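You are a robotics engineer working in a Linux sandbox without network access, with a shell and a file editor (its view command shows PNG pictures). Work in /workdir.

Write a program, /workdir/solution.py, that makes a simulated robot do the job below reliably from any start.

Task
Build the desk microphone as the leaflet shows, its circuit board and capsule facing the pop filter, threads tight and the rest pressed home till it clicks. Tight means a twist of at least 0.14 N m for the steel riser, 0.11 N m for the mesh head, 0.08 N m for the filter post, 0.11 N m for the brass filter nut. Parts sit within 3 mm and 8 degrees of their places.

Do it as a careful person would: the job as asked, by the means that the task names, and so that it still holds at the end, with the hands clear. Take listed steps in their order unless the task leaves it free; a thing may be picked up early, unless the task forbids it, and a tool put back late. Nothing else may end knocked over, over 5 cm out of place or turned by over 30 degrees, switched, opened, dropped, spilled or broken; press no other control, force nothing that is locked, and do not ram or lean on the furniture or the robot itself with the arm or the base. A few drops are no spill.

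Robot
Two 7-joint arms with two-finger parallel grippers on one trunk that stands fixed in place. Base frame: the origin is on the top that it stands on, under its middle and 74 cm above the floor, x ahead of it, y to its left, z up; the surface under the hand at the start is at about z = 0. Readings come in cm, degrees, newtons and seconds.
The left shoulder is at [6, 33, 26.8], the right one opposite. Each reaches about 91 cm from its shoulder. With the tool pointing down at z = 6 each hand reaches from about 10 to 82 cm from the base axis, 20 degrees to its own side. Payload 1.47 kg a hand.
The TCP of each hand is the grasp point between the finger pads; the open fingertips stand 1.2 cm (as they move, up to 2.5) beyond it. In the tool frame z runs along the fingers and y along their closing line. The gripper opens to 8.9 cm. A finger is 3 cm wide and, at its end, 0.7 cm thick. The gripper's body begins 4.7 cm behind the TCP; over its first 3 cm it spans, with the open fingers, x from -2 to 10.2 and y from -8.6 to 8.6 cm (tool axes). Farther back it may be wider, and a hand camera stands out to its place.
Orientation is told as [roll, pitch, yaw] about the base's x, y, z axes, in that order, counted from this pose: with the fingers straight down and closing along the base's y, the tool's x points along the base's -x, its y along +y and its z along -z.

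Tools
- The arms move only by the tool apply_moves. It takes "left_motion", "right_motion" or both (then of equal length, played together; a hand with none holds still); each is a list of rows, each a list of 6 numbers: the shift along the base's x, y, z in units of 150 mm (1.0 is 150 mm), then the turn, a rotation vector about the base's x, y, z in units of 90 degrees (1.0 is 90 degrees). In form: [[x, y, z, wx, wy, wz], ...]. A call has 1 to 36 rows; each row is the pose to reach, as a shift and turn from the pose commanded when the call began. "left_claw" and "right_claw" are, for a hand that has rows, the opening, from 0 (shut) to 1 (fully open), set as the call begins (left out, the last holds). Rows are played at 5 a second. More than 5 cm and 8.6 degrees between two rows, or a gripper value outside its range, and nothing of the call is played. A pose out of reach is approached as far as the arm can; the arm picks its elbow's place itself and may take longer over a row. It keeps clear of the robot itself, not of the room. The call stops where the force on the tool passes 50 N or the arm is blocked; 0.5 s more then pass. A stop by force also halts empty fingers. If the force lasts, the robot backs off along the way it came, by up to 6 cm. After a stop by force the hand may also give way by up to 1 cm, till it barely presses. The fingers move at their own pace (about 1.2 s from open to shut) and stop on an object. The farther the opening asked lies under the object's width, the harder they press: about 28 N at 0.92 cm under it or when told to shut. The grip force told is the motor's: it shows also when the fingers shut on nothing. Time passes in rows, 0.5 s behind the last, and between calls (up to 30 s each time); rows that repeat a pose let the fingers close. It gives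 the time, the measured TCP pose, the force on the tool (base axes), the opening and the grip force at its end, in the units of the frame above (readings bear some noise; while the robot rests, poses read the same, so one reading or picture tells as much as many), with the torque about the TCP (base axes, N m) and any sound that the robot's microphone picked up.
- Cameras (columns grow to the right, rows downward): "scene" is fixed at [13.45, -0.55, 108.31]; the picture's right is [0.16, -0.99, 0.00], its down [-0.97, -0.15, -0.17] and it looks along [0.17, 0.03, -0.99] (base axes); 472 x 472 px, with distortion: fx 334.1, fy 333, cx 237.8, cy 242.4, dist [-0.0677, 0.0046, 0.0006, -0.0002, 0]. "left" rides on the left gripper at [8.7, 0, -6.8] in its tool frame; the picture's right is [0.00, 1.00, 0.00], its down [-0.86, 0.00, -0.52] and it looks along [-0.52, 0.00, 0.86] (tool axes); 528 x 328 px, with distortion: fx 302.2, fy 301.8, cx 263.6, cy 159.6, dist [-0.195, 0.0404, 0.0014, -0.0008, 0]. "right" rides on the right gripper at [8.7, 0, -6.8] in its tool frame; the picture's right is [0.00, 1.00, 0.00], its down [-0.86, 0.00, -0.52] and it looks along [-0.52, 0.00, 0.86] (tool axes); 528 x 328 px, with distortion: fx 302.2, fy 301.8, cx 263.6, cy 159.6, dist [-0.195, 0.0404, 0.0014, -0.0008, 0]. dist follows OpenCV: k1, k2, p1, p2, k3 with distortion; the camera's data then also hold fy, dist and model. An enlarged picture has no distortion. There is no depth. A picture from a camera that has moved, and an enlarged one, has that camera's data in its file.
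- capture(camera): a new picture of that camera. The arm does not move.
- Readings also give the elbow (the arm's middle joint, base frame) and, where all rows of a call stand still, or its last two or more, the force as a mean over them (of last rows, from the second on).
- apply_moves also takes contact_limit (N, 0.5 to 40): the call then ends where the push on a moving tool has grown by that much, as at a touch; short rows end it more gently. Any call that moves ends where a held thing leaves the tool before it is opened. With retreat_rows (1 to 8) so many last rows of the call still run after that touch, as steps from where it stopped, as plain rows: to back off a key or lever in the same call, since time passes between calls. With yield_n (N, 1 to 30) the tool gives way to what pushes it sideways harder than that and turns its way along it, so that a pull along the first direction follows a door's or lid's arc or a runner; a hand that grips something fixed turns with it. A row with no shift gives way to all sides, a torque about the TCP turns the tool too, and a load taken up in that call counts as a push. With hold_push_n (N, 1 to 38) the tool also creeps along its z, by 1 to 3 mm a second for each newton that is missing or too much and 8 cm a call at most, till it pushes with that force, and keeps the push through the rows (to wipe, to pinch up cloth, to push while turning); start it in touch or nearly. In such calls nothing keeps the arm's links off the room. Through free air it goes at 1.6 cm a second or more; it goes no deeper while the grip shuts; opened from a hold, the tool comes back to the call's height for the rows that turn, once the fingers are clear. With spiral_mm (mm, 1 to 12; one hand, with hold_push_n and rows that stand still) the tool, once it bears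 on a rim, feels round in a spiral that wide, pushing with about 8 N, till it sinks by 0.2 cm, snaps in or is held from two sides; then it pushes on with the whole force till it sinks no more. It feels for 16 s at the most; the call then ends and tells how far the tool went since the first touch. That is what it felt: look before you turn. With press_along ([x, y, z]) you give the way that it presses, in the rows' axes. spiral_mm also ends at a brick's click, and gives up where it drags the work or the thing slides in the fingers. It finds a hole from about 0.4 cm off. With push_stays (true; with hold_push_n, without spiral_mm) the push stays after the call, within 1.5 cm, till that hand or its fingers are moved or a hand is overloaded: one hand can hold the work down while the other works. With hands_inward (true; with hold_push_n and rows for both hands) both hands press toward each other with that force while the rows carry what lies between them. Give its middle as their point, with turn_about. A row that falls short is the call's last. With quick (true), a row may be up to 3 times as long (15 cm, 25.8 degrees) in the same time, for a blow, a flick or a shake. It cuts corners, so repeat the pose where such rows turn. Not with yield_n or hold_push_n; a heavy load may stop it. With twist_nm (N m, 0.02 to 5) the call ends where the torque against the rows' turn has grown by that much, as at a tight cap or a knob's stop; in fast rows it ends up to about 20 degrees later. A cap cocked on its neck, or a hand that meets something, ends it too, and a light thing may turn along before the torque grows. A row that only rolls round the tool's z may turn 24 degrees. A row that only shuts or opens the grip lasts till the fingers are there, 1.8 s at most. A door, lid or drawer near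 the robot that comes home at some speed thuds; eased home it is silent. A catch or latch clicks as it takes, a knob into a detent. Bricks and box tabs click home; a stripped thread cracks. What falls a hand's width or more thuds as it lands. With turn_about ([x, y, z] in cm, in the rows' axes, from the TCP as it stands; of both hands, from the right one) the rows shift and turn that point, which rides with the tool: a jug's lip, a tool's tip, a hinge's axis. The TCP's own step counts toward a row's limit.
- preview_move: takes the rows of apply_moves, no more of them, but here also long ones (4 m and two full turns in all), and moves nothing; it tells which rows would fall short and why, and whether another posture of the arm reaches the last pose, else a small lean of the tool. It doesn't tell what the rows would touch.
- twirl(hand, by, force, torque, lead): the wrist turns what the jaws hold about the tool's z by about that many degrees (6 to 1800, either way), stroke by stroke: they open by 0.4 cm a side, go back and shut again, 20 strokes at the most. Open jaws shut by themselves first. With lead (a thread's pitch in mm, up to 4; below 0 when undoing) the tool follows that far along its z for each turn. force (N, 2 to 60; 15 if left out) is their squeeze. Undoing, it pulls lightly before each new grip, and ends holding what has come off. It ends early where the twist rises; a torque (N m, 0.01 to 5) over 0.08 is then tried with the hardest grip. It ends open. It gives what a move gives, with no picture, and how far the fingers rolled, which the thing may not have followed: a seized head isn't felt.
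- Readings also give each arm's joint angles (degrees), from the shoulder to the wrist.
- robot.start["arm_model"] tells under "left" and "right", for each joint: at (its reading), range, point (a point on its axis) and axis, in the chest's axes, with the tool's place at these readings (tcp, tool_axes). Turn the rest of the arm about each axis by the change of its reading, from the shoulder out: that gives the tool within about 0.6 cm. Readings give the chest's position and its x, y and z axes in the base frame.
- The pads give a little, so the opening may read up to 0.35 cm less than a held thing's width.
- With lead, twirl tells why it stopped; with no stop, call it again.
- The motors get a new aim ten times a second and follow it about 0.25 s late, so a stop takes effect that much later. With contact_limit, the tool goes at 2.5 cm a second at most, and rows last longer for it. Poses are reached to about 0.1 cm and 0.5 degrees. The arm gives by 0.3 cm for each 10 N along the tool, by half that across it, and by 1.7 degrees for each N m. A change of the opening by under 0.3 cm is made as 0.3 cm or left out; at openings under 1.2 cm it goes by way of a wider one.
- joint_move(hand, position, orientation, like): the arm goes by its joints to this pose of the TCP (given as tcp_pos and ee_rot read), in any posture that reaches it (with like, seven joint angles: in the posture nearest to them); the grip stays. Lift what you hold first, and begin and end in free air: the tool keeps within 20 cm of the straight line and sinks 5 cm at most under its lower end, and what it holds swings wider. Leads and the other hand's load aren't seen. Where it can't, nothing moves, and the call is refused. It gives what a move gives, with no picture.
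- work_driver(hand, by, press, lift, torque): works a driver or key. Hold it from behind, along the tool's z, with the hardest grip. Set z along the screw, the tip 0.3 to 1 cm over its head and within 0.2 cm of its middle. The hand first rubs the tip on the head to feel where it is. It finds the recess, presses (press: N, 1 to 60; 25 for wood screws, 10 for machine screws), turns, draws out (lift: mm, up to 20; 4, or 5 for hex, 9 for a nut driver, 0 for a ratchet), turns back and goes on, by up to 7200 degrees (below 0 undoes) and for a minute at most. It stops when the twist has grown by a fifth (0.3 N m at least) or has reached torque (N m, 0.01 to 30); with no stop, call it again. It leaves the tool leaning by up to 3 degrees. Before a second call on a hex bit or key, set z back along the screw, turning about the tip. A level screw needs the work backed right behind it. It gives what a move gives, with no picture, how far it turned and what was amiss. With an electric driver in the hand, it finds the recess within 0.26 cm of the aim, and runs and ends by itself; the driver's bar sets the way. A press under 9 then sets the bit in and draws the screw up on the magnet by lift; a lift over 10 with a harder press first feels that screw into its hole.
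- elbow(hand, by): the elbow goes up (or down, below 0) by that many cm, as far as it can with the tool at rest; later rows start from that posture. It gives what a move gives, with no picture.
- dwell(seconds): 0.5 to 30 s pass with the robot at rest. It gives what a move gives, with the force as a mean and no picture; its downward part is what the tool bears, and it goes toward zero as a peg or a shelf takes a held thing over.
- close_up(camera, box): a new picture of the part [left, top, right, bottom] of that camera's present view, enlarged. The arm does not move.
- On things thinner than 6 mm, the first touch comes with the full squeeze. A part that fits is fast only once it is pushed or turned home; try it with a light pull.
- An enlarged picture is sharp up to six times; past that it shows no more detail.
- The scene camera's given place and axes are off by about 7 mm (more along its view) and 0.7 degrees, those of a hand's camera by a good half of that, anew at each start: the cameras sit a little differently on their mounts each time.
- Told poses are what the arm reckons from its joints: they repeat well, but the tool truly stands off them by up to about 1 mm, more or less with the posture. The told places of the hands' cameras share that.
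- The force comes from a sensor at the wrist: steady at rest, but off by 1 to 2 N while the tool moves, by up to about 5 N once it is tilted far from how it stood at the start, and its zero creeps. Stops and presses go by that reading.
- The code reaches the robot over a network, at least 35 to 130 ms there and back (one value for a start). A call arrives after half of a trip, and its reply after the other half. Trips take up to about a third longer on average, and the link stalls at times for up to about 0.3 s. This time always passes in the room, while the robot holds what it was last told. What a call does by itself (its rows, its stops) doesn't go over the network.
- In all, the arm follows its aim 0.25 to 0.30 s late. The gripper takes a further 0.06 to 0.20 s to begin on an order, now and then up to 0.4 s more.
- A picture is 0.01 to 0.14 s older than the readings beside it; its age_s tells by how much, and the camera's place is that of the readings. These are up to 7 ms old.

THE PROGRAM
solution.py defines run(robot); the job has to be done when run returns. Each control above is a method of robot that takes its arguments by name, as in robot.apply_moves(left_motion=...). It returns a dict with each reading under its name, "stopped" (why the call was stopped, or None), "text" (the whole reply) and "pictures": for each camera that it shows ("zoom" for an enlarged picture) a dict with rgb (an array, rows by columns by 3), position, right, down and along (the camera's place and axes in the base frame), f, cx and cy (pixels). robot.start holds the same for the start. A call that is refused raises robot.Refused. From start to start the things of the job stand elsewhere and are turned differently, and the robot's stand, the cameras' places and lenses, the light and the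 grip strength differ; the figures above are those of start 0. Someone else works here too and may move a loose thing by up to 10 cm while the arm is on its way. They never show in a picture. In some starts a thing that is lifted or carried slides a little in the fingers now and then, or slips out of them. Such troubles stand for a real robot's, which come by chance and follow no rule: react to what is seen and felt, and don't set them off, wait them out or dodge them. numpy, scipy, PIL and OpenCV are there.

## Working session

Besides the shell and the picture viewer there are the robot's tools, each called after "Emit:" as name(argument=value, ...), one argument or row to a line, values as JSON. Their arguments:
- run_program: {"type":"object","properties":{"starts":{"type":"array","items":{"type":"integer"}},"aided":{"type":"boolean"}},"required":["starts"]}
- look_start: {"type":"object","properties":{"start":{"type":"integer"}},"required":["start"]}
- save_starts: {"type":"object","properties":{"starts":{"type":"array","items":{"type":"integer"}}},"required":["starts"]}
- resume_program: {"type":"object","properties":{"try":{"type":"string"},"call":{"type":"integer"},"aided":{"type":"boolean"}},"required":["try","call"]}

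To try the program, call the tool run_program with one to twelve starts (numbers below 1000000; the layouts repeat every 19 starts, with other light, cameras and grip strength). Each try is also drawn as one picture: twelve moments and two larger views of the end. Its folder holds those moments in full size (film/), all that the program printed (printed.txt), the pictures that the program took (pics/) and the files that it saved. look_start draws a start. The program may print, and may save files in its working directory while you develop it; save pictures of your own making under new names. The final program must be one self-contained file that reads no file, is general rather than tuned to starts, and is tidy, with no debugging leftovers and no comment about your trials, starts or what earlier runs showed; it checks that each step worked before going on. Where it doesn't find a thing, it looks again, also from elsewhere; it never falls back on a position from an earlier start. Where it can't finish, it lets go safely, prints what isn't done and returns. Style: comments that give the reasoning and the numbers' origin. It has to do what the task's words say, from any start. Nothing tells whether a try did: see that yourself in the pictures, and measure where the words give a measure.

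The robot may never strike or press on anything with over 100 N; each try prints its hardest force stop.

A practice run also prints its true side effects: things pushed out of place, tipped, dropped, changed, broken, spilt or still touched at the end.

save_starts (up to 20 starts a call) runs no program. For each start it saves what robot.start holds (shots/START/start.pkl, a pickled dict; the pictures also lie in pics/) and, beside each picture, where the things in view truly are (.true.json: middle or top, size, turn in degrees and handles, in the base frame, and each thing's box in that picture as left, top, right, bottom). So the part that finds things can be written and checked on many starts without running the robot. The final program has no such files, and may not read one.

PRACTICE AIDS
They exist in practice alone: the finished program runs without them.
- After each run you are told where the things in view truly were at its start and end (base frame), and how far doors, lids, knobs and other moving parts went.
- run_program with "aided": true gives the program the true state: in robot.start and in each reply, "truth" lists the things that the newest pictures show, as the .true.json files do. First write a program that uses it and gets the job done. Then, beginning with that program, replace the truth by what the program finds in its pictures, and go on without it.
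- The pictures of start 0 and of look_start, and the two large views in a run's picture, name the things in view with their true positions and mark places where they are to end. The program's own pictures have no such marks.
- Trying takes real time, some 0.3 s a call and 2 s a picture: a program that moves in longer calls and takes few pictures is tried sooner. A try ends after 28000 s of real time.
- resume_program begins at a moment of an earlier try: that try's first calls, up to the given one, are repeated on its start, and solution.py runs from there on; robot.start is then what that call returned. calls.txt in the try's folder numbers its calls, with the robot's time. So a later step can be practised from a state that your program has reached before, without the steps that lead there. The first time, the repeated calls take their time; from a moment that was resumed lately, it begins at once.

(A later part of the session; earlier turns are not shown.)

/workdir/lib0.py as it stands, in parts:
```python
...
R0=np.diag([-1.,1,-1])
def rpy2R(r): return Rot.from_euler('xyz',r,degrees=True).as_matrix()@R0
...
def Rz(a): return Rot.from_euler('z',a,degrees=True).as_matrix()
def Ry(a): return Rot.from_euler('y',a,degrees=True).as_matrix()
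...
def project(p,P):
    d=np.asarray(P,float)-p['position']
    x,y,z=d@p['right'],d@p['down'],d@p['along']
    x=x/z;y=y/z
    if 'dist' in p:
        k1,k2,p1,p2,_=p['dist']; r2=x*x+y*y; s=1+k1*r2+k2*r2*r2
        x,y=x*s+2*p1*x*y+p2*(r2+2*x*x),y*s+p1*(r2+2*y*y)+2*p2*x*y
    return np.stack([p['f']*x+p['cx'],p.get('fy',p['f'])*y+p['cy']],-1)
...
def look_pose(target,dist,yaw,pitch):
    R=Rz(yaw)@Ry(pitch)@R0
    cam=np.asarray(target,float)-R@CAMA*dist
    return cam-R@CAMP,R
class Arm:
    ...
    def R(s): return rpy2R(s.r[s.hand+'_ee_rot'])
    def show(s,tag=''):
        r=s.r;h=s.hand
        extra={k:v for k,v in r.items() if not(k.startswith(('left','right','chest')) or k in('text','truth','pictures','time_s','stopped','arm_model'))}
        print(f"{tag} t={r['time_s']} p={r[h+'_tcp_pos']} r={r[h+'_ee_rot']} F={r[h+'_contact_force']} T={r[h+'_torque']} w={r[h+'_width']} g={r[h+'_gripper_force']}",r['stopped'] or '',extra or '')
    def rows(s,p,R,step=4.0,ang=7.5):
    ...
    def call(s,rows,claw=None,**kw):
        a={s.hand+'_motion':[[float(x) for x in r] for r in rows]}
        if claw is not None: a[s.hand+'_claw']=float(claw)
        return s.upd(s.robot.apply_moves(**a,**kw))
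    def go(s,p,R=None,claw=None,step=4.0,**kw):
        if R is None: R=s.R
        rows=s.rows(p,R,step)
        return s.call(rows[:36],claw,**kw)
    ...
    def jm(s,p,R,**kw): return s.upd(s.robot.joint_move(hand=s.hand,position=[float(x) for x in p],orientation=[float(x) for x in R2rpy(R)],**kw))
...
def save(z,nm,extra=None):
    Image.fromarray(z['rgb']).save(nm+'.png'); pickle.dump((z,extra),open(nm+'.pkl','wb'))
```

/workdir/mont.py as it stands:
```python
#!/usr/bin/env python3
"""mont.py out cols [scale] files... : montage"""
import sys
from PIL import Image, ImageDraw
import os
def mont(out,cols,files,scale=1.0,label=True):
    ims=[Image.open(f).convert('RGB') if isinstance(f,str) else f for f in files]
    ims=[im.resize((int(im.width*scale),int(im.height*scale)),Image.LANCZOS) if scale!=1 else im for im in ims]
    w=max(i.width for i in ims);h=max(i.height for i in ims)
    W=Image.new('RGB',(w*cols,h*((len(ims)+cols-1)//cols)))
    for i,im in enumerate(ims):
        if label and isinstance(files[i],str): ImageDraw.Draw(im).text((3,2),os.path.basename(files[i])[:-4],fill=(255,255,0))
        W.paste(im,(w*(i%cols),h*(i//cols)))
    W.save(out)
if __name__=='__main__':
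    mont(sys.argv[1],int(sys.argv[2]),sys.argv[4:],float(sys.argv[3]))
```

```bash
cd /workdir; D=$(ls -d runs/* | tail -1); cut -c1-400 $D/printed.txt; python3 mont.py pics/m.png 3 1 $D/g_*.png $D/own_[820]*.png
```

```text
 t=1.0 p=[35.0, 11.95, 29.97] r=[0.1, 0.2, 0.1] F=[-0.1, -0.1, 0.3] T=[0.0, -0.01, 0.0] w=8.88 g=0.0  
[ 35.         -15.66431651  43.91279284] [ 1.27222187e-14 -5.88000000e+01  9.00000000e+01]
 t=6.0 p=[35.05, -15.7, 43.87] r=[-0.4, -58.9, 90.3] F=[0.4, 0.2, 0.0] T=[-0.02, 0.02, 0.04] w=8.88 g=0.0  
w8.9 t=7.7 p=[35.0, 12.09, 30.01] r=[0.0, -0.3, -0.3] F=[0.0, -0.3, 0.3] T=[0.04, 0.0, 0.0] w=8.88 g=0.0  
w0 t=9.9 p=[35.01, 12.09, 30.01] r=[0.0, -0.3, -0.3] F=[0.0, 0.2, 0.2] T=[-0.02, 0.01, -0.01] w=0.0 g=22.0  
w8.9 t=16.7 p=[34.97, 11.95, 30.05] r=[0.0, 0.2, -89.8] F=[0.3, -0.4, 0.2] T=[0.06, 0.03, 0.0] w=8.88 g=0.0  
w5 t=18.7 p=[34.98, 11.96, 30.05] r=[0.0, 0.2, -89.8] F=[0.2, -0.3, 0.1] T=[0.05, 0.02, 0.0] w=5.0 g=0.3  
w2.5 t=20.5 p=[34.98, 11.96, 30.05] r=[0.0, 0.2, -89.8] F=[0.2, -0.4, 0.5] T=[0.05, 0.02, 0.01] w=2.48 g=0.1  
w0 t=22.2 p=[34.97, 11.96, 30.04] r=[0.0, 0.2, -89.8] F=[0.2, -0.4, -0.1] T=[0.05, 0.03, 0.0] w=0.0 g=22.8  
dict_keys(['stopped', 'text', 'taken', 'truth', 'pictures']) taken
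 t=27.3 p=[25.04, 23.98, 5.03] r=[0.0, 0.2, 0.0] F=[0.1, -0.3, 0.3] T=[0.05, 0.02, 0.0] w=0.0 g=22.9  
w8.9 t=29.3 p=[25.04, 23.99, 5.0] r=[0.0, 0.2, 0.1] F=[-0.2, -0.3, 0.4] T=[0.05, -0.02, 0.01] w=8.88 g=0.2  
touch t=34.2 p=[25.04, 24.05, 1.17] r=[0.0, 0.3, 0.1] F=[0.3, 0.0, 0.9] T=[0.04, 0.02, -0.01] w=8.88 g=0.0 stopped in row 21 (left hand): the force on the tool changed by as much as was asked; the commanded pose now lies on the row's line, as far along as the tool got {'stopped in row 21 (left hand)': "the force on the tool changed by as much as was asked; the commanded pose now lies on the row's 
time_s: 34.2
left_tcp_pos: [25.04, 24.05, 1.17]
left_ee_rot: [0.0, 0.3, 0.1]
left_contact_force: [0.3, 0.0, 0.9]
left_torque: [0.04, 0.02, -0.01]
left_width: 8.88
left_gripper_force: 0.0
left_joint angles: [82.6, -91.4, -93.5, 173.2, -93.3, 91.0, -104.1]
left_elbow: [7.4, 62.71, 25.81]
right_tcp_pos: [35.04, -15.7, 43.85]
right_ee_rot: [-0.4, -58.9, 90.4]
right_contact_force: [0.3, 0.1, 0.0]
right_torque: [-0.01, 0.01, 0.03]
right_width: 8.88
right_gripper_force: 0.0
right_joint angles: [-14.8, -36.4, 4.0, 131.9, 60.1, 97.0, 78.8]
right_elbow: [-6.6, -29.31, 53.5]
left joints allow a turn about the tool's z of: [70.0, -280.0]
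chest position: [-0.01, 0.01, 26.81]
chest axes: [[1.0, 0.0, 0.0], [0.0, 1.0, 0.0], [0.0, 0.0, 1.0]]
stopped in row 21 (left hand): the force on the tool changed by as much as was asked; the commanded pose now lies on the row's line, as far along as the tool got
zero t=35.0 p=[25.03, 24.03, 1.17] r=[0.0, 0.3, 0.1] F=[0.2, 0.0, 0.9] T=[0.02, 0.02, -0.01] w=8.88 g=0.2  
up2 t=35.8 p=[24.99, 23.98, 3.18] r=[-0.1, 0.2, 0.1] F=[-0.2, 0.1, 0.1] T=[-0.01, -0.02, 0.0] w=8.88 g=0.0  
w7 t=37.0 p=[25.0, 24.0, 3.21] r=[-0.1, 0.2, 0.1] F=[0.1, 0.0, 0.1] T=[0.01, 0.02, 0.0] w=7.0 g=0.1  
touch t=39.3 p=[25.04, 24.0, 1.82] r=[0.0, 0.2, 0.1] F=[0.4, -0.6, 1.1] T=[0.07, 0.02, -0.01] w=7.0 g=0.3 stopped in row 9 (left hand): the force on the tool changed by as much as was asked; the commanded pose now lies on the row's line, as far along as the tool got {'stopped in row 9 (left hand)': "the force on the tool changed by as much as was asked; the commanded pose now lies on the row's lin
zero t=40.1 p=[25.03, 24.0, 1.82] r=[0.0, 0.2, 0.0] F=[0.5, -0.4, 0.8] T=[0.06, 0.03, -0.01] w=7.0 g=0.3  
up2 t=41.0 p=[25.03, 24.0, 3.86] r=[-0.1, 0.1, 0.1] F=[-0.2, -0.3, -0.3] T=[0.04, -0.04, 0.0] w=7.0 g=0.0  
w5 t=42.2 p=[25.03, 24.0, 3.84] r=[-0.1, 0.2, 0.0] F=[-0.1, -0.5, 0.0] T=[0.07, -0.02, 0.0] w=5.0 g=0.0  
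touch t=44.8 p=[25.05, 24.01, 2.26] r=[-0.1, 0.2, 0.1] F=[0.6, -0.5, 0.9] T=[0.05, 0.05, -0.01] w=5.0 g=0.1 stopped in row 10 (left hand): the force on the tool changed by as much as was asked; the commanded pose now lies on the row's line, as far along as the tool got {'stopped in row 10 (left hand)': "the force on the tool changed by as much as was asked; the commanded pose now lies on the row's
zero t=45.6 p=[25.04, 24.0, 2.26] r=[-0.1, 0.2, 0.0] F=[0.2, 0.0, 0.5] T=[0.03, 0.0, -0.01] w=5.0 g=0.4  
up2 t=46.4 p=[25.0, 23.99, 4.26] r=[-0.2, 0.1, 0.0] F=[0.2, -0.2, 0.3] T=[0.03, 0.03, 0.0] w=5.0 g=0.1  
w4 t=47.5 p=[25.0, 23.99, 4.24] r=[-0.2, 0.1, 0.0] F=[0.0, 0.2, 0.2] T=[-0.03, 0.0, 0.0] w=4.0 g=0.1  
touch t=50.3 p=[25.04, 24.01, 2.37] r=[-0.1, 0.1, 0.0] F=[0.2, -0.3, 1.0] T=[0.02, -0.02, 0.0] w=4.0 g=0.1 stopped in row 11 (left hand): the force on the tool changed by as much as was asked; the commanded pose now lies on the row's line, as far along as the tool got {'stopped in row 11 (left hand)': "the force on the tool changed by as much as was asked; the commanded pose now lies on the row's 
zero t=51.1 p=[25.04, 24.0, 2.37] r=[-0.1, 0.1, 0.0] F=[0.4, -0.1, 0.7] T=[0.05, 0.02, -0.01] w=4.0 g=0.6  
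up2 t=51.9 p=[25.0, 23.99, 4.37] r=[-0.2, 0.0, 0.0] F=[0.0, -0.3, -0.1] T=[0.04, 0.0, 0.0] w=4.0 g=0.0  
w3 t=53.0 p=[24.99, 23.99, 4.35] r=[-0.2, 0.0, 0.0] F=[-0.3, -0.2, 0.2] T=[0.04, -0.05, -0.01] w=3.0 g=0.1  
touch t=55.9 p=[25.03, 24.0, 2.47] r=[-0.2, 0.1, 0.0] F=[0.1, -0.5, 1.0] T=[0.05, -0.01, 0.0] w=3.0 g=0.2 stopped in row 12 (left hand): the force on the tool changed by as much as was asked; the commanded pose now lies on the row's line, as far along as the tool got {'stopped in row 12 (left hand)': "the force on the tool changed by as much as was asked; the commanded pose now lies on the row's l
zero t=56.7 p=[25.03, 24.0, 2.47] r=[-0.2, 0.1, 0.0] F=[0.2, -0.2, 0.8] T=[0.07, 0.01, -0.01] w=3.0 g=0.4  
up2 t=57.5 p=[25.02, 24.02, 4.49] r=[-0.2, 0.0, 0.1] F=[0.1, 0.2, 0.1] T=[-0.02, 0.03, 0.0] w=3.0 g=0.1  
w2 t=58.7 p=[25.03, 24.01, 4.48] r=[-0.2, 0.0, 0.0] F=[-0.2, 0.0, 0.0] T=[0.0, -0.04, 0.0] w=2.0 g=0.1  
touch t=61.7 p=[25.04, 24.01, 2.48] r=[-0.2, 0.0, 0.0] F=[0.1, -0.1, 0.6] T=[-0.01, 0.01, 0.0] w=2.0 g=0.1 stopped in row 12 (left hand): the force on the tool changed by as much as was asked; the commanded pose now lies on the row's line, as far along as the tool got {'stopped in row 12 (left hand)': "the force on the tool changed by as much as was asked; the commanded pose now lies on the row's 
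zero t=62.5 p=[25.04, 24.01, 2.49] r=[-0.2, 0.0, 0.0] F=[0.1, -0.1, 0.7] T=[0.04, 0.0, 0.0] w=2.0 g=0.0  
up2 t=63.4 p=[25.02, 23.99, 4.49] r=[-0.3, -0.1, 0.1] F=[-0.2, -0.2, 0.1] T=[0.03, -0.04, 0.0] w=2.0 g=0.1  
w1 t=64.6 p=[24.99, 24.0, 4.48] r=[-0.3, -0.1, 0.1] F=[-0.5, -0.2, 0.0] T=[0.04, -0.08, 0.0] w=1.0 g=0.1  
touch t=67.6 p=[25.03, 24.0, 2.46] r=[-0.2, 0.0, 0.1] F=[0.0, 0.1, 0.9] T=[-0.03, -0.03, 0.0] w=1.0 g=0.0 stopped in row 12 (left hand): the force on the tool changed by as much as was asked; the commanded pose now lies on the row's line, as far along as the tool got {'stopped in row 12 (left hand)': "the force on the tool changed by as much as was asked; the commanded pose now lies on the row's l
zero t=68.4 p=[25.03, 24.0, 2.46] r=[-0.3, -0.1, 0.1] F=[0.0, -0.1, 0.6] T=[0.04, -0.01, 0.0] w=1.0 g=0.1  
up2 t=69.2 p=[24.99, 24.0, 4.46] r=[-0.3, -0.1, 0.1] F=[-0.2, -0.4, 0.2] T=[0.08, -0.03, 0.02] w=1.0 g=0.0  
w0 t=70.2 p=[25.01, 24.01, 4.48] r=[-0.4, 0.4, 0.1] F=[0.3, -0.5, 0.0] T=[0.07, 0.05, 0.0] w=0.0 g=22.4  
touch t=73.3 p=[24.99, 24.01, 2.42] r=[-0.4, 0.4, 0.1] F=[0.2, 0.3, 0.7] T=[-0.04, 0.0, 0.0] w=0.0 g=23.4 stopped in row 12 (left hand): the force on the tool changed by as much as was asked; the commanded pose now lies on the row's line, as far along as the tool got {'stopped in row 12 (left hand)': "the force on the tool changed by as much as was asked; the commanded pose now lies on the row's l
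zero t=74.1 p=[24.99, 24.01, 2.42] r=[-0.4, 0.4, 0.1] F=[-0.1, 0.1, 0.5] T=[0.0, -0.01, 0.0] w=0.0 g=22.3  
up2 t=74.9 p=[24.97, 23.98, 4.4] r=[0.0, 0.2, 0.0] F=[-0.2, -0.3, -0.4] T=[0.04, -0.02, 0.0] w=0.0 g=22.6  
left hand would fall short: row 3, 4 (row 3: the arm would meet the other arm; short by 49.5 cm and 0.0 degrees; another posture of the arm reaches the last pose)
{'stopped': None, 'left hand would fall short': 'row 3, 4 (row 3: the arm would meet the other arm; short by 49.5 cm and 0.0 degrees; another posture of the arm reaches the last pose)', 'pictures': {}}
[{'name': 'cast microphone foot', 'centre': [40.1, 6.7, 1.4], 'size': [16.2, 13.0, 2.7], 'yaw': 8.0, 'tilt': 0, 'foot_top_z': [0.0, 2.7]}, {'name': 'circuit board', 'centre': [22.9, 11.4, 2.0], 'size': [1.6, 2.6, 4.0], 'yaw': -117.0, 'tilt': 0, 'foot_top_z': [0.0, 4.0]}, {'name': 'blue body sleeve', 'centre': [34.0, 32.1, 2.5], 'size': [4.1, 4.1, 5.0], 'yaw': -63.0, 'tilt': 0, 'foot_top_z': [0.0, 
```

View /workdir/pics/m.png

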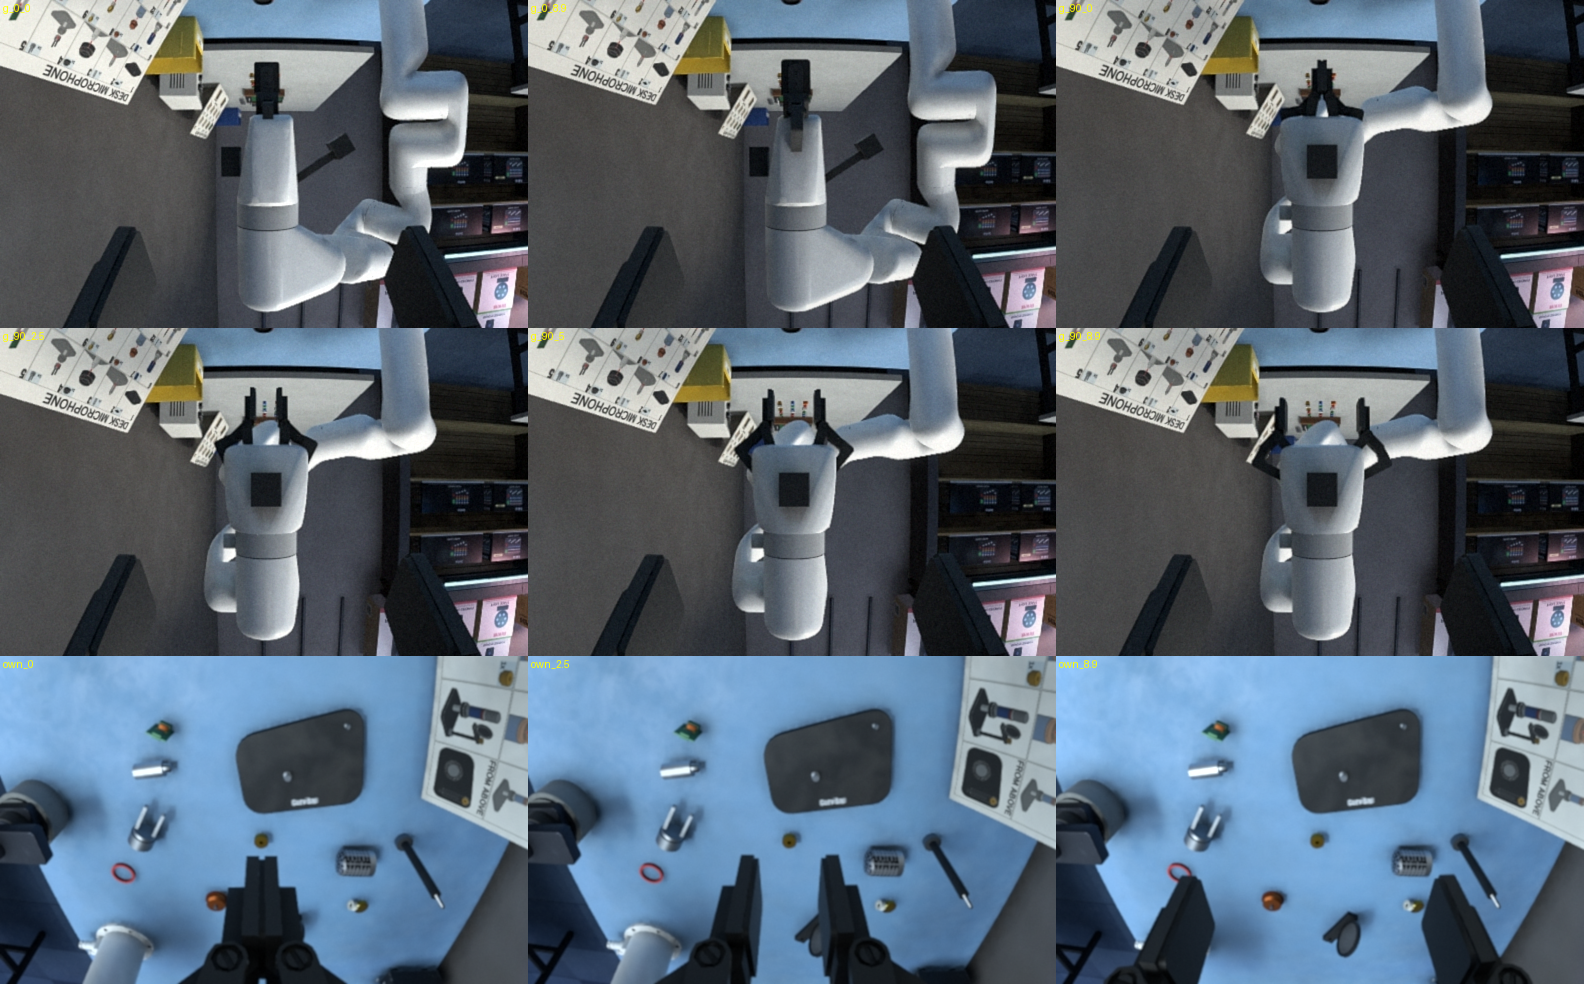

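```bash
cd /workdir
python3 - <<'EOF'
import sys; sys.path.insert(0,'/workdir')
from lib0 import *
import glob
np.set_printoptions(precision=4,suppress=True,linewidth=150)
for f in sorted(glob.glob('runs/005_start0/own_*.pkl')):
    z,e=pickle.load(open(f,'rb'))
    M=np.array([z['right'],z['down'],z['along']])
    print(e['R'].T@(z['position']-e['p']), Rot.from_matrix(M@e['R']).as_rotvec(degrees=True), z['position'],z['along'])
for i in range(6):
    d=pickle.load(open(f'shots/{i}/start.pkl','rb'))
    for h in ('left','right'):
        z=d['pictures'][h];R=rpy2R(d[h+'_ee_rot']);M=np.array([z['right'],z['down'],z['along']])
        print(i,h,R.T@(z['position']-d[h+'_tcp_pos']),(M@R)[2],z['f'],z['cx'],z['cy'],z['dist'][:2],z['rgb'].shape)
    z=d['pictures']['scene']; print('   scene',z['position'],z['f'],z['rgb'].shape,d['chest position'],d['arm_model']['left']['point'][0],d['arm_model']['right']['point'][0])
print([ (pickle.load(open(f'shots/{i}/start.pkl','rb'))['pictures']['scene']['position']).round(0).tolist() for i in range(19)])
print([ pickle.load(open(f'shots/{i}/start.pkl','rb'))['left_tcp_pos'][2] for i in range(19)])
EOF
```

```text
[ 8.6838 -0.0298 -6.7497] [ 24.4668  24.4006 -87.5096] [34.91 20.62 36.82] [ 0.0028 -0.5148 -0.8573]
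[ 8.6838 -0.0398 -6.7497] [ 24.4616  24.4054 -87.5069] [34.91 20.62 36.83] [ 0.0027 -0.5148 -0.8573]
[ 8.6838 -0.0398 -6.7497] [ 24.4616  24.4054 -87.5069] [34.91 20.62 36.83] [ 0.0027 -0.5148 -0.8573]
[ 8.6938 -0.0297 -6.7497] [ 24.4577  24.3971 -87.5089] [34.91 20.62 36.83] [ 0.0027 -0.5147 -0.8574]
0 left [ 8.7337 -0.0266 -6.7595] [-0.5186  0.0004  0.8551] 302.2 263.6 159.6 [-0.195   0.0404] (328, 528, 3)
0 right [ 8.76  0.05 -6.7 ] [-0.5181 -0.0004  0.8554] 302.2 263.6 159.6 [-0.195   0.0404] (328, 528, 3)
   scene [ 13.45  -0.55 108.31] 334.1 (472, 472, 3) [-0.01, 0.01, 26.81] [6.0, 33.0, 0.0] [6.0, -33.0, 0.0]
1 left [ 8.6399 -0.0402 -6.78  ] [-0.5176  0.0002  0.8556] 302.2 263.6 159.6 [-0.195   0.0404] (328, 528, 3)
1 right [ 8.5683 -0.0683 -6.7151] [-0.5166  0.0002  0.8562] 302.2 263.6 159.6 [-0.195   0.0404] (328, 528, 3)
   scene [-24.14 -34.94  69.07] 562.2 (472, 472, 3) [0.0, 0.01, 26.81] [6.0, 33.0, 0.0] [6.0, -33.0, 0.0]
2 left [ 8.61 -0.01 -6.78] [-0.5149 -0.0009  0.8573] 302.2 263.6 159.6 [-0.195   0.0404] (328, 528, 3)
2 right [ 8.5801  0.0368 -6.7699] [-0.5155 -0.0007  0.8569] 302.2 263.6 159.6 [-0.195   0.0404] (328, 528, 3)
   scene [  6.65 -84.02  72.21] 470.1 (472, 472, 3) [0.01, 0.01, 26.8] [6.0, 33.0, 0.0] [6.0, -33.0, 0.0]
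3 left [ 8.83  0.01 -6.71] [-0.5177 -0.0006  0.8556] 302.2 263.6 159.6 [-0.195   0.0404] (328, 528, 3)
3 right [ 8.77  0.01 -6.71] [-0.5171 -0.0009  0.8559] 302.2 263.6 159.6 [-0.195   0.0404] (328, 528, 3)
   scene [26.01 90.62 62.89] 522.5 (472, 472, 3) [0.0, 0.01, 26.79] [6.0, 33.0, 0.0] [6.0, -33.0, 0.0]
4 left [ 8.62  0.01 -6.77] [-0.5164 -0.0002  0.8564] 302.2 263.6 159.6 [-0.195   0.0404] (328, 528, 3)
4 right [ 8.58  0.06 -6.72] [-0.5161 -0.0004  0.8565] 302.2 263.6 159.6 [-0.195   0.0404] (328, 528, 3)
   scene [26.91 76.37 65.59] 354.1 (472, 472, 3) [0.0, -0.01, 26.81] [6.0, 33.0, 0.0] [6.0, -33.0, 0.0]
5 left [ 8.69  0.05 -6.76] [-0.5161  0.002   0.8565] 302.2 263.6 159.6 [-0.195   0.0404] (328, 528, 3)
5 right [ 8.71  0.03 -6.73] [-0.5161  0.0021  0.8566] 302.2 263.6 159.6 [-0.195   0.0404] (328, 528, 3)
   scene [ 16.41 103.    81.42] 599.5 (472, 472, 3) [0.02, 0.0, 26.8] [6.0, 33.0, 0.0] [6.0, -33.0, 0.0]
[[13.0, -1.0, 108.0], [-24.0, -35.0, 69.0], [7.0, -84.0, 72.0], [26.0, 91.0, 63.0], [27.0, 76.0, 66.0], [16.0, 103.0, 81.0], [-5.0, 5.0, 108.0], [-9.0, -35.0, 85.0], [12.0, 5.0, 108.0], [-9.0, -1.0, 78.0], [18.0, 94.0, 45.0], [-7.0, -5.0, 101.0], [9.0, 66.0, 71.0], [-5.0, -11.0, 142.0], [-2.0, -51.0, 89.0], [-6.0, 16.0, 106.0], [22.0, 92.0, 38.0], [-2.0, 34.0, 136.0], [6.0, 4.0, 109.0]]
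[32.59, 34.41, 33.36, 30.79, 24.06, 28.89, 33.57, 34.81, 27.27, 28.35, 29.48, 25.17, 33.1, 27.15, 33.35, 28.93, 24.74, 26.45, 27.05]
```

```bash
mkdir -p /workdir/src; cd /workdir; cat > src/a_geom.py <<'EOF'
import cv2
import numpy as np
from scipy.optimize import linear_sum_assignment
from scipy.spatial.transform import Rotation

# ======================================================================================
# Geometry. Lengths are in cm and angles in degrees; a pose is a 4 x 4 matrix.
# ======================================================================================
X, Y, Z = np.eye(3)
TOOL_DOWN = np.diag([-1.0, 1.0, -1.0])      # the tool's axes at [roll, pitch, yaw] = 0


def unit(v):
    v = np.asarray(v, float)
    return v / (np.linalg.norm(v, axis=-1, keepdims=True) + 1e-12)


def wrap(angle, period=360.0):
    return (angle + period / 2) % period - period / 2


def heading(v):
    return np.degrees(np.arctan2(v[1], v[0]))


def level(angle):
    """The level unit vector with this heading."""
    return np.array([np.cos(np.radians(angle)), np.sin(np.radians(angle)), 0.0])


def rot(axis, angle=1.0):
    """The turn by angle about a unit axis; or by a rotation vector if angle is left out."""
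    return cv2.Rodrigues(np.radians(np.asarray(axis, float) * angle))[0]


def rotvec(R):
    return Rotation.from_matrix(R[:3, :3]).as_rotvec(degrees=True)


def angle_between(a, b):
    return np.degrees(np.arccos(np.clip(unit(a) @ unit(b), -1, 1)))


def pose(p=(0, 0, 0), R=None):
    T = np.eye(4)
    T[:3, 3] = p
    if R is not None:
        T[:3, :3] = R
    return T


def inv(T):
    return pose(-T[:3, :3].T @ T[:3, 3], T[:3, :3].T)


def apply(T, points):
    return np.asarray(points, float) @ T[:3, :3].T + T[:3, 3]


def shifted(T, by):
    return pose(T[:3, 3] + by, T[:3, :3])


def turned(T, R, about):
    """The pose T after the turn R about a point."""
    return pose(about + R @ (T[:3, 3] - about), R @ T[:3, :3])


def align(a, b):
    """The smallest turn that takes direction a to direction b."""
    return rot(unit(np.cross(a, b)), angle_between(a, b))


EOF
cat > src/b_shapes.py <<'EOF'
# ======================================================================================
# Shapes. A part is a list of simple solids; each can tell which edges a camera would
# see on it, and whether a point lies inside it.
# ======================================================================================
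SKIN = 0.025    # a line of sight may graze a solid this deep, so that it doesn't hide its own edges


class Lathe:
    """A solid of revolution about z, given by its outline of (radius, height) corners."""

    def __init__(self, outline, place=None, unseen=()):
        self.outline = np.array(outline, float)
        self.place = pose() if place is None else place
        self.unseen = unseen        # corners that make no clean edge in a picture
        self.low = self.outline[:, 1].min() - 0.1
        cells = np.round((self.outline - [0, self.low]) / SKIN).astype(np.int32)
        cells[cells[:, 0] == 0, 0] = -3
        section = np.zeros(tuple(cells.max(0)[::-1] + 4), np.uint8)
        cv2.fillPoly(section, [cells], 1)
        self.section = cv2.erode(section, np.ones((3, 3), np.uint8)).astype(bool)

    def contains(self, p):
        col = (np.hypot(p[..., 0], p[..., 1]) / SKIN + 0.5).astype(int)
        row = ((p[..., 2] - self.low) / SKIN + 0.5).astype(int)
        return self.section[np.clip(row, 0, len(self.section) - 1),
                            np.minimum(col, self.section.shape[1] - 1)]

    def corners(self):
        a = np.linspace(0, 2 * np.pi, 24, endpoint=False)
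        return np.vstack([np.c_[r * np.cos(a), r * np.sin(a), 0 * a + z] for r, z in self.outline])

    def edges(self, eye, gap):
        """Points and directions of the rims, and of the flanks' contours as seen from eye."""
        found = []
        for i, (r, z) in enumerate(self.outline):
            if r > 0 and i not in self.unseen:
                a = np.linspace(0, 2 * np.pi, max(20, int(2 * np.pi * r / gap)), endpoint=False)
                found.append((np.c_[r * np.cos(a), r * np.sin(a), 0 * a + z],
                              np.c_[-np.sin(a), np.cos(a), 0 * a]))
            r2, z2 = self.outline[(i + 1) % len(self.outline)]
            if abs(z2 - z) > 0.25 and r > 0 and r2 > 0:
                c = (r + (r2 - r) / (z2 - z) * (eye[2] - z)) / (np.hypot(eye[0], eye[1]) + 1e-9)
                for side in (-1, 1) if abs(c) < 1 else ():
                    out = level(heading(eye) + side * np.degrees(np.arccos(c)))
                    found.append(line_points(out * r + Z * z, out * r2 + Z * z2, gap))
        return found


class Prism:
    """A convex outline (anticlockwise) drawn out along z from low to high."""

    def __init__(self, outline, low, high, place=None):
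        self.outline, self.low, self.high = np.array(outline, float), low, high
        self.place = pose() if place is None else place
        self.along = unit(np.roll(self.outline, -1, 0) - self.outline)
        self.normals = self.along[:, ::-1] * [1, -1]
        self.reach = (self.normals * self.outline).sum(1) - SKIN

    def contains(self, p):
        inside = (p[..., 2] > self.low + SKIN) & (p[..., 2] < self.high - SKIN)
        inside[inside] = (p[inside][:, :2] @ self.normals.T < self.reach).all(1)
        return inside

    def corners(self):
        return np.array([[*c, z] for c in self.outline for z in (self.low, self.high)])

    def edges(self, eye, gap):
        found = []
        for i, a in enumerate(self.outline):
            b = self.outline[(i + 1) % len(self.outline)]
            found += [line_points([*a, z], [*b, z], gap) for z in (self.low, self.high)]
            if self.along[i] @ self.along[i - 1] < 0.5:
                found.append(line_points([*a, self.low], [*a, self.high], gap))
        return found


def line_points(a, b, gap):
    a, b = np.array(a, float), np.array(b, float)
    n = max(1, int(np.linalg.norm(b - a) / gap))
    return a + np.outer((np.arange(n) + 0.5) / n, b - a), np.tile(unit(b - a), (n, 1))


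def box(x, y, z, place=None):
    return Prism([(x[0], y[0]), (x[1], y[0]), (x[1], y[1]), (x[0], y[1])], *z, place)


def rounded(circles):
    """The outline that a band takes round these (x, y, radius) circles."""
    a = np.linspace(0, 2 * np.pi, 48, endpoint=False)
    points = np.vstack([np.c_[x + r * np.cos(a), y + r * np.sin(a)] for x, y, r in circles])
    return cv2.convexHull(points.astype(np.float32))[:, 0].astype(float)


def placed(solids, T):
    """The solids of a part at the pose T, as (solid, pose) pairs."""
    return [(s, T @ s.place) for s in solids]


def hidden(points, eye, bodies, depth=9.0):
    """Which points have one of the bodies between them and the eye (within depth of them)."""
    steps = np.r_[np.arange(0.07, 1.0, 0.07), np.arange(1.0, depth, 0.15)]
    sight = unit(eye - points)
    out = np.zeros(len(points), bool)
    for solid, T in bodies:
        open_ = np.flatnonzero(~out)
        start, way = apply(inv(T), points[open_]), sight[open_] @ T[:3, :3]
        out[open_] = solid.contains(start[:, None] + way[:, None] * steps[:, None]).any(1)
    return out


def visible_edges(solids, T, eye, gap, others=()):
    """Points and directions of the edges that are seen from eye on a part at the pose T."""
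    points, ways = [], []
    bodies = placed(solids, T)
    for solid, S in bodies:
        for p, d in solid.edges(apply(inv(S), eye), gap):
            points.append(apply(S, p))
            ways.append(d @ S[:3, :3].T)
    points, ways = np.vstack(points), np.vstack(ways)
    seen = ~hidden(points, eye, bodies + list(others))
    return points[seen], ways[seen]


EOF
cat > /workdir/meas.py <<'EOF'
# dev: measure part dimensions by bundle adjustment on saved pictures
import sys,glob,pickle
exec(open('/workdir/src/a_geom.py').read()); exec(open('/workdir/src/b_shapes.py').read())
from PIL import Image
np.set_printoptions(precision=3,suppress=True,linewidth=160)
class V:
    def __init__(s,z,hand): s.z=z; s.hand=hand; s.img=np.sqrt(cv2.GaussianBlur(z['rgb'].astype(np.float32),(0,0),1.0)+4); s.set(np.zeros(6))
    def set(s,c):
        z=s.z; M=np.array([z['right'],z['down'],z['along']]); s.eye=z['position']+M.T@c[:3]; s.M=rot(c[3:])@M
    def proj(s,P):
        q=(P-s.eye)@s.M.T; return q[...,:2]/q[...,2:]*s.z['f']+[s.z['cx'],s.z['cy']]
    def ray(s,u,v): return unit(np.array([(u-s.z['cx'])/s.z['f'],(v-s.z['cy'])/s.z['f'],1])@s.M)
    def onz(s,u,v,z): d=s.ray(u,v); return s.eye+d*(z-s.eye[2])/d[2]
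def search(v,uv,n,rng):
    t=np.arange(-rng-1,rng+1.01,0.5); tg=n[:,::-1]*[1,-1]
    prof=0
    for k in (-2,0,2):
        q=(uv[:,None]+n[:,None]*t[:,None]+k*tg[:,None]).astype(np.float32)
        prof=prof+cv2.remap(v.img,q[...,0],q[...,1],cv2.INTER_LINEAR,borderMode=cv2.BORDER_REPLICATE)/3
    g=np.linalg.norm(prof[:,2:]-prof[:,:-2],axis=2); t=t[1:-1]
    pk=(g[:,1:-1]>=g[:,2:])&(g[:,1:-1]>=g[:,:-2])
    sc=pk*g[:,1:-1]/(g[:,1:-1]+0.3)*np.exp(-0.5*(t[1:-1]/rng)**2*2)
    i=sc.argmax(1)+1; r=np.arange(len(g)); a,b,c=g[r,i-1],g[r,i],g[r,i+1]
    off=t[i]+0.5*np.clip(0.5*(a-c)/(a-2*b+c-1e-9),-1,1)
    return off,(b**2/(b**2+0.25**2))*(sc.max(1)>0)
def raw(solids,T,eye,counts=None):
    P=[];D=[];cn=[];k=0
    for s,S in placed(solids,T):
        for p,d in s.edges(apply(inv(S),eye),0.1):
            if counts is not None and len(p)!=counts[k]: return None
            k+=1;cn.append(len(p));P.append(apply(S,p));D.append(d@S[:3,:3].T)
    return np.vstack(P),np.vstack(D),cn
def overlay(v,solids,T,scale=1,others=()):
    im=(255*(v.z['rgb']/255.)**0.6).astype(np.uint8); im=cv2.resize(im,None,fx=scale,fy=scale,interpolation=cv2.INTER_CUBIC)
    P,_=visible_edges(solids,T,v.eye,0.12,others)
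    for u in (v.proj(P)+0.5)*scale-0.5: cv2.circle(im,(int(round(u[0]*8)),int(round(u[1]*8))),6,(255,255,0),-1,cv2.LINE_AA,3)
    return Image.fromarray(im)
def bundle(items,cams,free_cam,rngs=(14,9,6,4,3,2,2),verbose=True):
    """items: dict(views,make(x)->(solids,T),x,sig)"""
    for rng in rngs:
        nc=6*len(cams); hs=list(cams); n=nc+sum(len(it['x']) for it in items)
        H=np.zeros((n,n));g=np.zeros(n);o=nc;rs=[]
        for it in items:
            x=it['x'];m=len(x); base=it['make'](x); pert=[]
            for j in range(m):
                for e in (1e-3,-1e-3):
                    pert.append((it['make'](x+e*np.eye(m)[j]),e))
            for v in it['views']:
                c=cams[v.hand]; v.set(c)
                P,D,cn=raw(*base,v.eye); ok=~hidden(P,v.eye,placed(*base)+list(getattr(v,'others',[])))
                uv=v.proj(P); ok&=(uv>4).all(1)&(uv<np.array(v.img.shape[1::-1])-5).all(1)
                t=unit(v.proj(P+D*0.01)-uv); nn=t[:,::-1]*[1,-1]; uv=uv[ok];nn=nn[ok]
                off,w=search(v,uv,nn,rng); w=w/(1+(off/(rng*0.4))**2); rs.append(np.abs(off[w>0.3]))
                J=np.zeros((len(uv),n))
                for j in range(m):
                    for mdl,e in pert[2*j:2*j+2]:
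                        r=raw(*mdl,v.eye,cn)
                        if r is not None and len(r[0])==len(P): J[:,o+j]=((v.proj(r[0][ok])-uv)*nn).sum(1)/e; break
                if free_cam:
                    for j in range(6):
                        v.set(c+1e-3*np.eye(6)[j]); J[:,6*hs.index(v.hand)+j]=((v.proj(P[ok])-uv)*nn).sum(1)/1e-3
                    v.set(c)
                H+=J.T@(J*w[:,None]); g+=J.T@(w*off)
            H[o:o+m,o:o+m]+=np.diag(np.ones(m)*3); o+=m
        H[:nc,:nc]+=np.eye(nc)*10; g[:nc]-=10*np.concatenate([cams[h] for h in hs])*free_cam
        d=np.linalg.solve(H,g)
        for i,h in enumerate(hs): cams[h]=cams[h]+d[6*i:6*i+6]
        o=nc
        for it in items: it['x']=it['x']+d[o:o+len(it['x'])]; o+=len(it['x'])
    for it in items:
        for v in it['views']: v.set(cams[v.hand])
    if verbose: print('median resid',np.median(np.concatenate(rs)))
def load(name,run='runs/004_start0'):
    vs=[]
    for f in sorted(glob.glob(f'{run}/p_{name}_*.pkl')):
        z,t=pickle.load(open(f,'rb')); vs.append(V(z,'left' if t['centre'][1]>0 else 'right'))
    return vs,t
EOF
cat > m1.py <<'EOF'
from meas import *
from mont import mont
cams={'left':np.zeros(6),'right':np.zeros(6)}
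def up(x): return pose(x[:3])
def tube(x): return [Lathe([(x[3],0),(x[4],0),(x[4],x[5]),(x[3],x[5])])],up(x)
items={}
def add(n,make,d,yaw=False):
    vs,t=load(n); items[n]=dict(views=vs,make=make,x=np.array([*t['centre'][:2],0,*d],float),t=t)
add('ring',tube,[1.68,2.1,0.6]); add('sleeve',tube,[1.75,2.05,5.0])
add('nut',lambda x:([Lathe([(x[3],x[6]),(x[4],x[6]),(x[4],x[5]),(x[3],x[5])])],up(x)),[0.28,1.03,1.4,0.4])
add('mount',lambda x:([Lathe([(0,0),(x[3],0),(x[3],x[4]),(x[5],x[4]),(x[6],x[4]-.5),(x[6],x[7]),(x[8],x[7]),(x[8],x[9]),(0,x[9])],unseen=(4,))],up(x)),[2.9,1.6,2.6,2.28,2.5,1.98,1.5])
add('deck',lambda x:([Lathe([(0,0),(1.7,0),(1.7,x[3]),(x[4],x[3]),(x[4],x[5]),(x[6],x[5]),(x[6],x[7]),(x[8],x[9]),(.3,x[9]),(.3,2.7),(.2,2.8),(0,2.8)],unseen=(1,2,8,9,10))],up(x)),[.4,2.0,.7,1.63,1.85,1.5,2.0])
# coarse: image shift per view by brute force, to seed the camera correction
from scipy.optimize import least_squares
obs=[]
for n,it in items.items():
    sol,T=it['make'](it['x'])
    for v in it['views']:
        P,D=visible_edges(sol,T,v.eye,0.1); uv=v.proj(P); t=unit(v.proj(P+D*.01)-uv); nn=t[:,::-1]*[1,-1]
        im=cv2.GaussianBlur(v.img,(0,0),2); gx=cv2.Sobel(im,-1,1,0)/8; gy=cv2.Sobel(im,-1,0,1)/8
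        s=np.arange(-50,51,2); S=np.stack(np.meshgrid(s,s),-1).reshape(-1,2); q=np.round(uv[None]+S[:,None]).astype(int); q[...,0]=q[...,0].clip(0,527);q[...,1]=q[...,1].clip(0,327)
        g=np.linalg.norm(gx[q[...,1],q[...,0]]*nn[:,:1]+gy[q[...,1],q[...,0]]*nn[:,1:],axis=2); sc=(g/(g+.2)).mean(1)
        c=T[:3,3]+[0,0,1]; obs.append((v,c,v.proj(c)+S[sc.argmax()]))
def res(x):
    r=[]
    for v,c,u in obs: v.set(x[:6] if v.hand=='left' else x[6:]); r+=list(v.proj(c)-u)
    return np.r_[r,x*3]
x=least_squares(res,np.zeros(12),loss='soft_l1').x; cams={'left':x[:6],'right':x[6:]}; print(cams)
bundle(list(items.values()),cams,True)
print(cams)
for n,it in items.items(): print(n,it['x'],it['t']['centre'])
pickle.dump(cams,open('cams0.pkl','wb'))
mont('pics/m.png',3,[overlay(it['views'][k],*it['make'](it['x'])) for n,it in items.items() if n in('nut','mount','deck') for k in (0,1,2)])
EOF
python3 m1.py
```

```text
{'left': array([ 0.058, -0.028,  0.244, -0.046, -0.08 ,  0.083]), 'right': array([-0.271, -0.099, -0.052, -0.004,  0.121,  0.029])}
median resid 0.3226928487420082
{'left': array([ 0.518, -0.158,  0.096,  0.044,  0.748, -0.817]), 'right': array([-0.609, -0.252, -0.417,  0.142, -0.434,  0.552])}
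ring [ 11.389 -12.943  -0.073   1.751   2.176   0.598] [11.4, -12.9, 0.3]
sleeve [34.057 32.019 -0.272  1.706  2.013  5.073] [34.0, 32.1, 2.5]
nut [34.947 -5.478 -0.061  0.281  1.086  1.396  0.343] [35.0, -5.5, 0.7]
mount [35.526 41.553 -0.282  2.834  1.658  2.578  2.323  2.568  1.97   1.591] [35.5, 41.6, 1.3]
deck [ 27.158 -18.53   -0.048   0.353   2.061   0.681   1.706   1.845   1.546   2.022] [27.2, -18.5, 1.4]
```

View /workdir/pics/m.png

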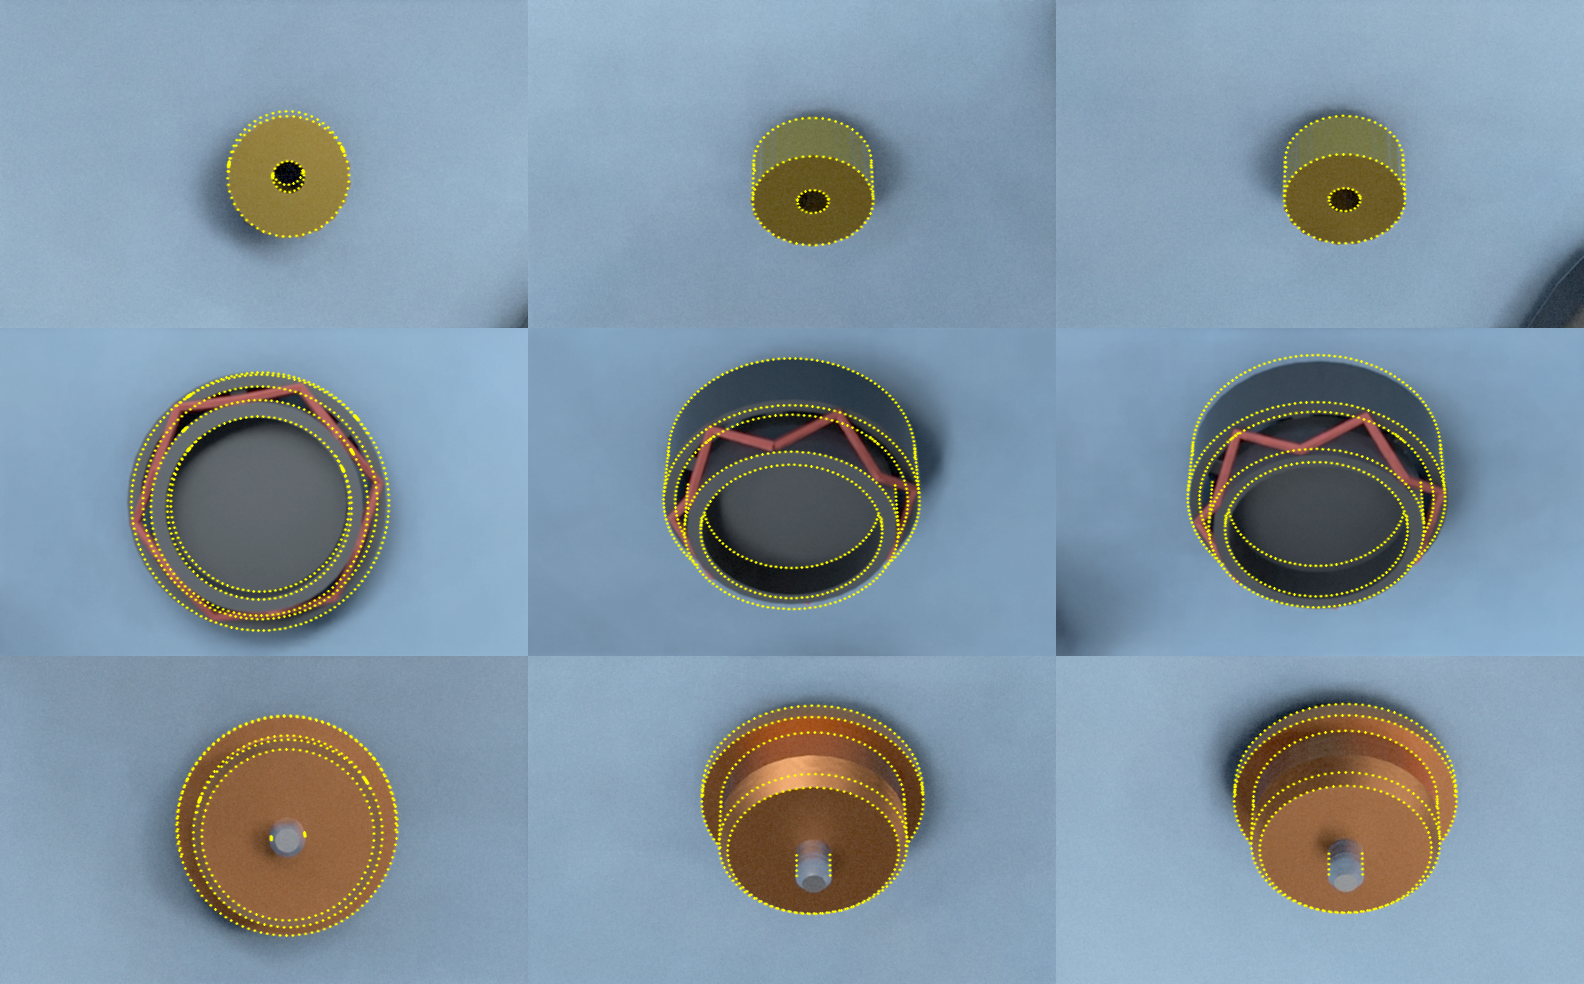

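```bash
cd /workdir; python3 - <<'EOF'
s=open('lib0.py').read()
s=s.replace("""        print(f"{tag} t=""","""        log(f"{tag} t=""").replace(""",r['stopped'] or '',extra or '')""",""",(r['stopped'] or '')[:150],{k:v for k,v in extra.items() if not k.startswith('stopped in')} or '')""")
s+='''
def log(*a):
    with open('log.txt','a') as f: print(*a,file=f)
def truth(r):
    return {t['name'].split()[-1]:t for t in r['truth']}
def zoom(robot,hand,pic,c,s):
    u,v=project(pic,c); d=np.linalg.norm(c-pic['position'])
    h=max(s*0.62*pic['f']/d,27); w=h*528/328
    u=np.clip(u,w,528-w); v=np.clip(v,h,328-h)
    box=[max(0,u-w),max(0,v-h),min(528,u+w),min(328,v+h)]
    return robot.close_up(camera=hand,box=[int(b) for b in box])['pictures']['zoom']
'''
open('lib0.py','w').write(s)
EOF
cat lib0.py > solution.py; cat >> solution.py <<'EOF'
def run(robot):
    T=truth(robot.start)
    L=Arm(robot,'left'); A=Arm(robot,'right')
    L.jm([25,45,30],R0)
    rng=np.random.default_rng(0)
    def shot(H,n,k,tag):
        t=T[n]; c=np.array(t['centre']); pic=H.pic()
        z=zoom(robot,H.hand,pic,c,max(t['size'])); save(z,f'{tag}_{n}_{k:02d}',dict(t=t,hand=H.hand,p=H.p,R=H.R,q=H.r[H.hand+'_joint angles'],wide={k:v for k,v in pic.items() if k!='rgb'}))
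    def goto(H,p,R):
        if H.p[2]<20: H.go([*H.p[:2],20])
        rows=H.rows([*p[:2],max(p[2],20)],R)
        H.call(rows[:36])
        H.go(p,R)
    for H,n,y0 in ((A,'deck',20),(L,'sleeve',-20)):
        c=np.array(T[n]['centre']); k=0
        H.jm([30,-20 if H is A else 30,30],R0)
        for yaw in (-70,0,70):
            for d,pitch,dy in ((17,0,0),(22,25,0),(36,10,0),(24,10,12),(24,10,-12)):
                p,R=look_pose(c,d,yaw+y0,pitch); p=p+R[:,1]*dy
                if dy: p=p+R[:,0]*(5 if yaw<0 else -3)
                p[2]=max(p[2],10)
                goto(H,p,R); H.show(f'{n}{k}'); shot(H,n,k,'c'); k+=1
        H.go([*H.p[:2],30])
        if H is A:
            for j,(p,R) in enumerate([([28,-12,28],Rz(150)@Ry(-35)@R0),([14,-22,38],Rz(110)@Ry(-25)@R0)]):
                try: H.jm(p,R); save(H.pic(),f'mast_{j}')
                except robot.Refused as e: log(e)
            H.jm([25,-45,30],R0)
    for j,(p,R) in enumerate([([28,8,28],Rz(-160)@Ry(-35)@R0),([10,22,30],Rz(-100)@Ry(-35)@R0)]):
        try: L.jm(p,R); save(L.pic(),f'mast_{j+2}')
        except robot.Refused as e: log(e)
    L.jm([30,10,30],R0)
    c=np.array(T['foot']['centre']); k=0
    for yaw,pitch,d in ((-90,25,26),(-30,25,26),(30,25,26),(-30,-20,30),(-90,-20,30),(20,-20,30)):
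        p,R=look_pose(c,d,yaw,pitch); p[2]=max(p[2],17); goto(L,p,R); shot(L,'foot',k,'c')
        pic=L.pic()
        save(zoom(robot,'left',pic,c+[-1,-1,1],3),f'stud_a_{k}'); save(zoom(robot,'left',pic,c+[6,5,1],3),f'stud_b_{k}'); k+=1
EOF
```

```text
(no output)
```

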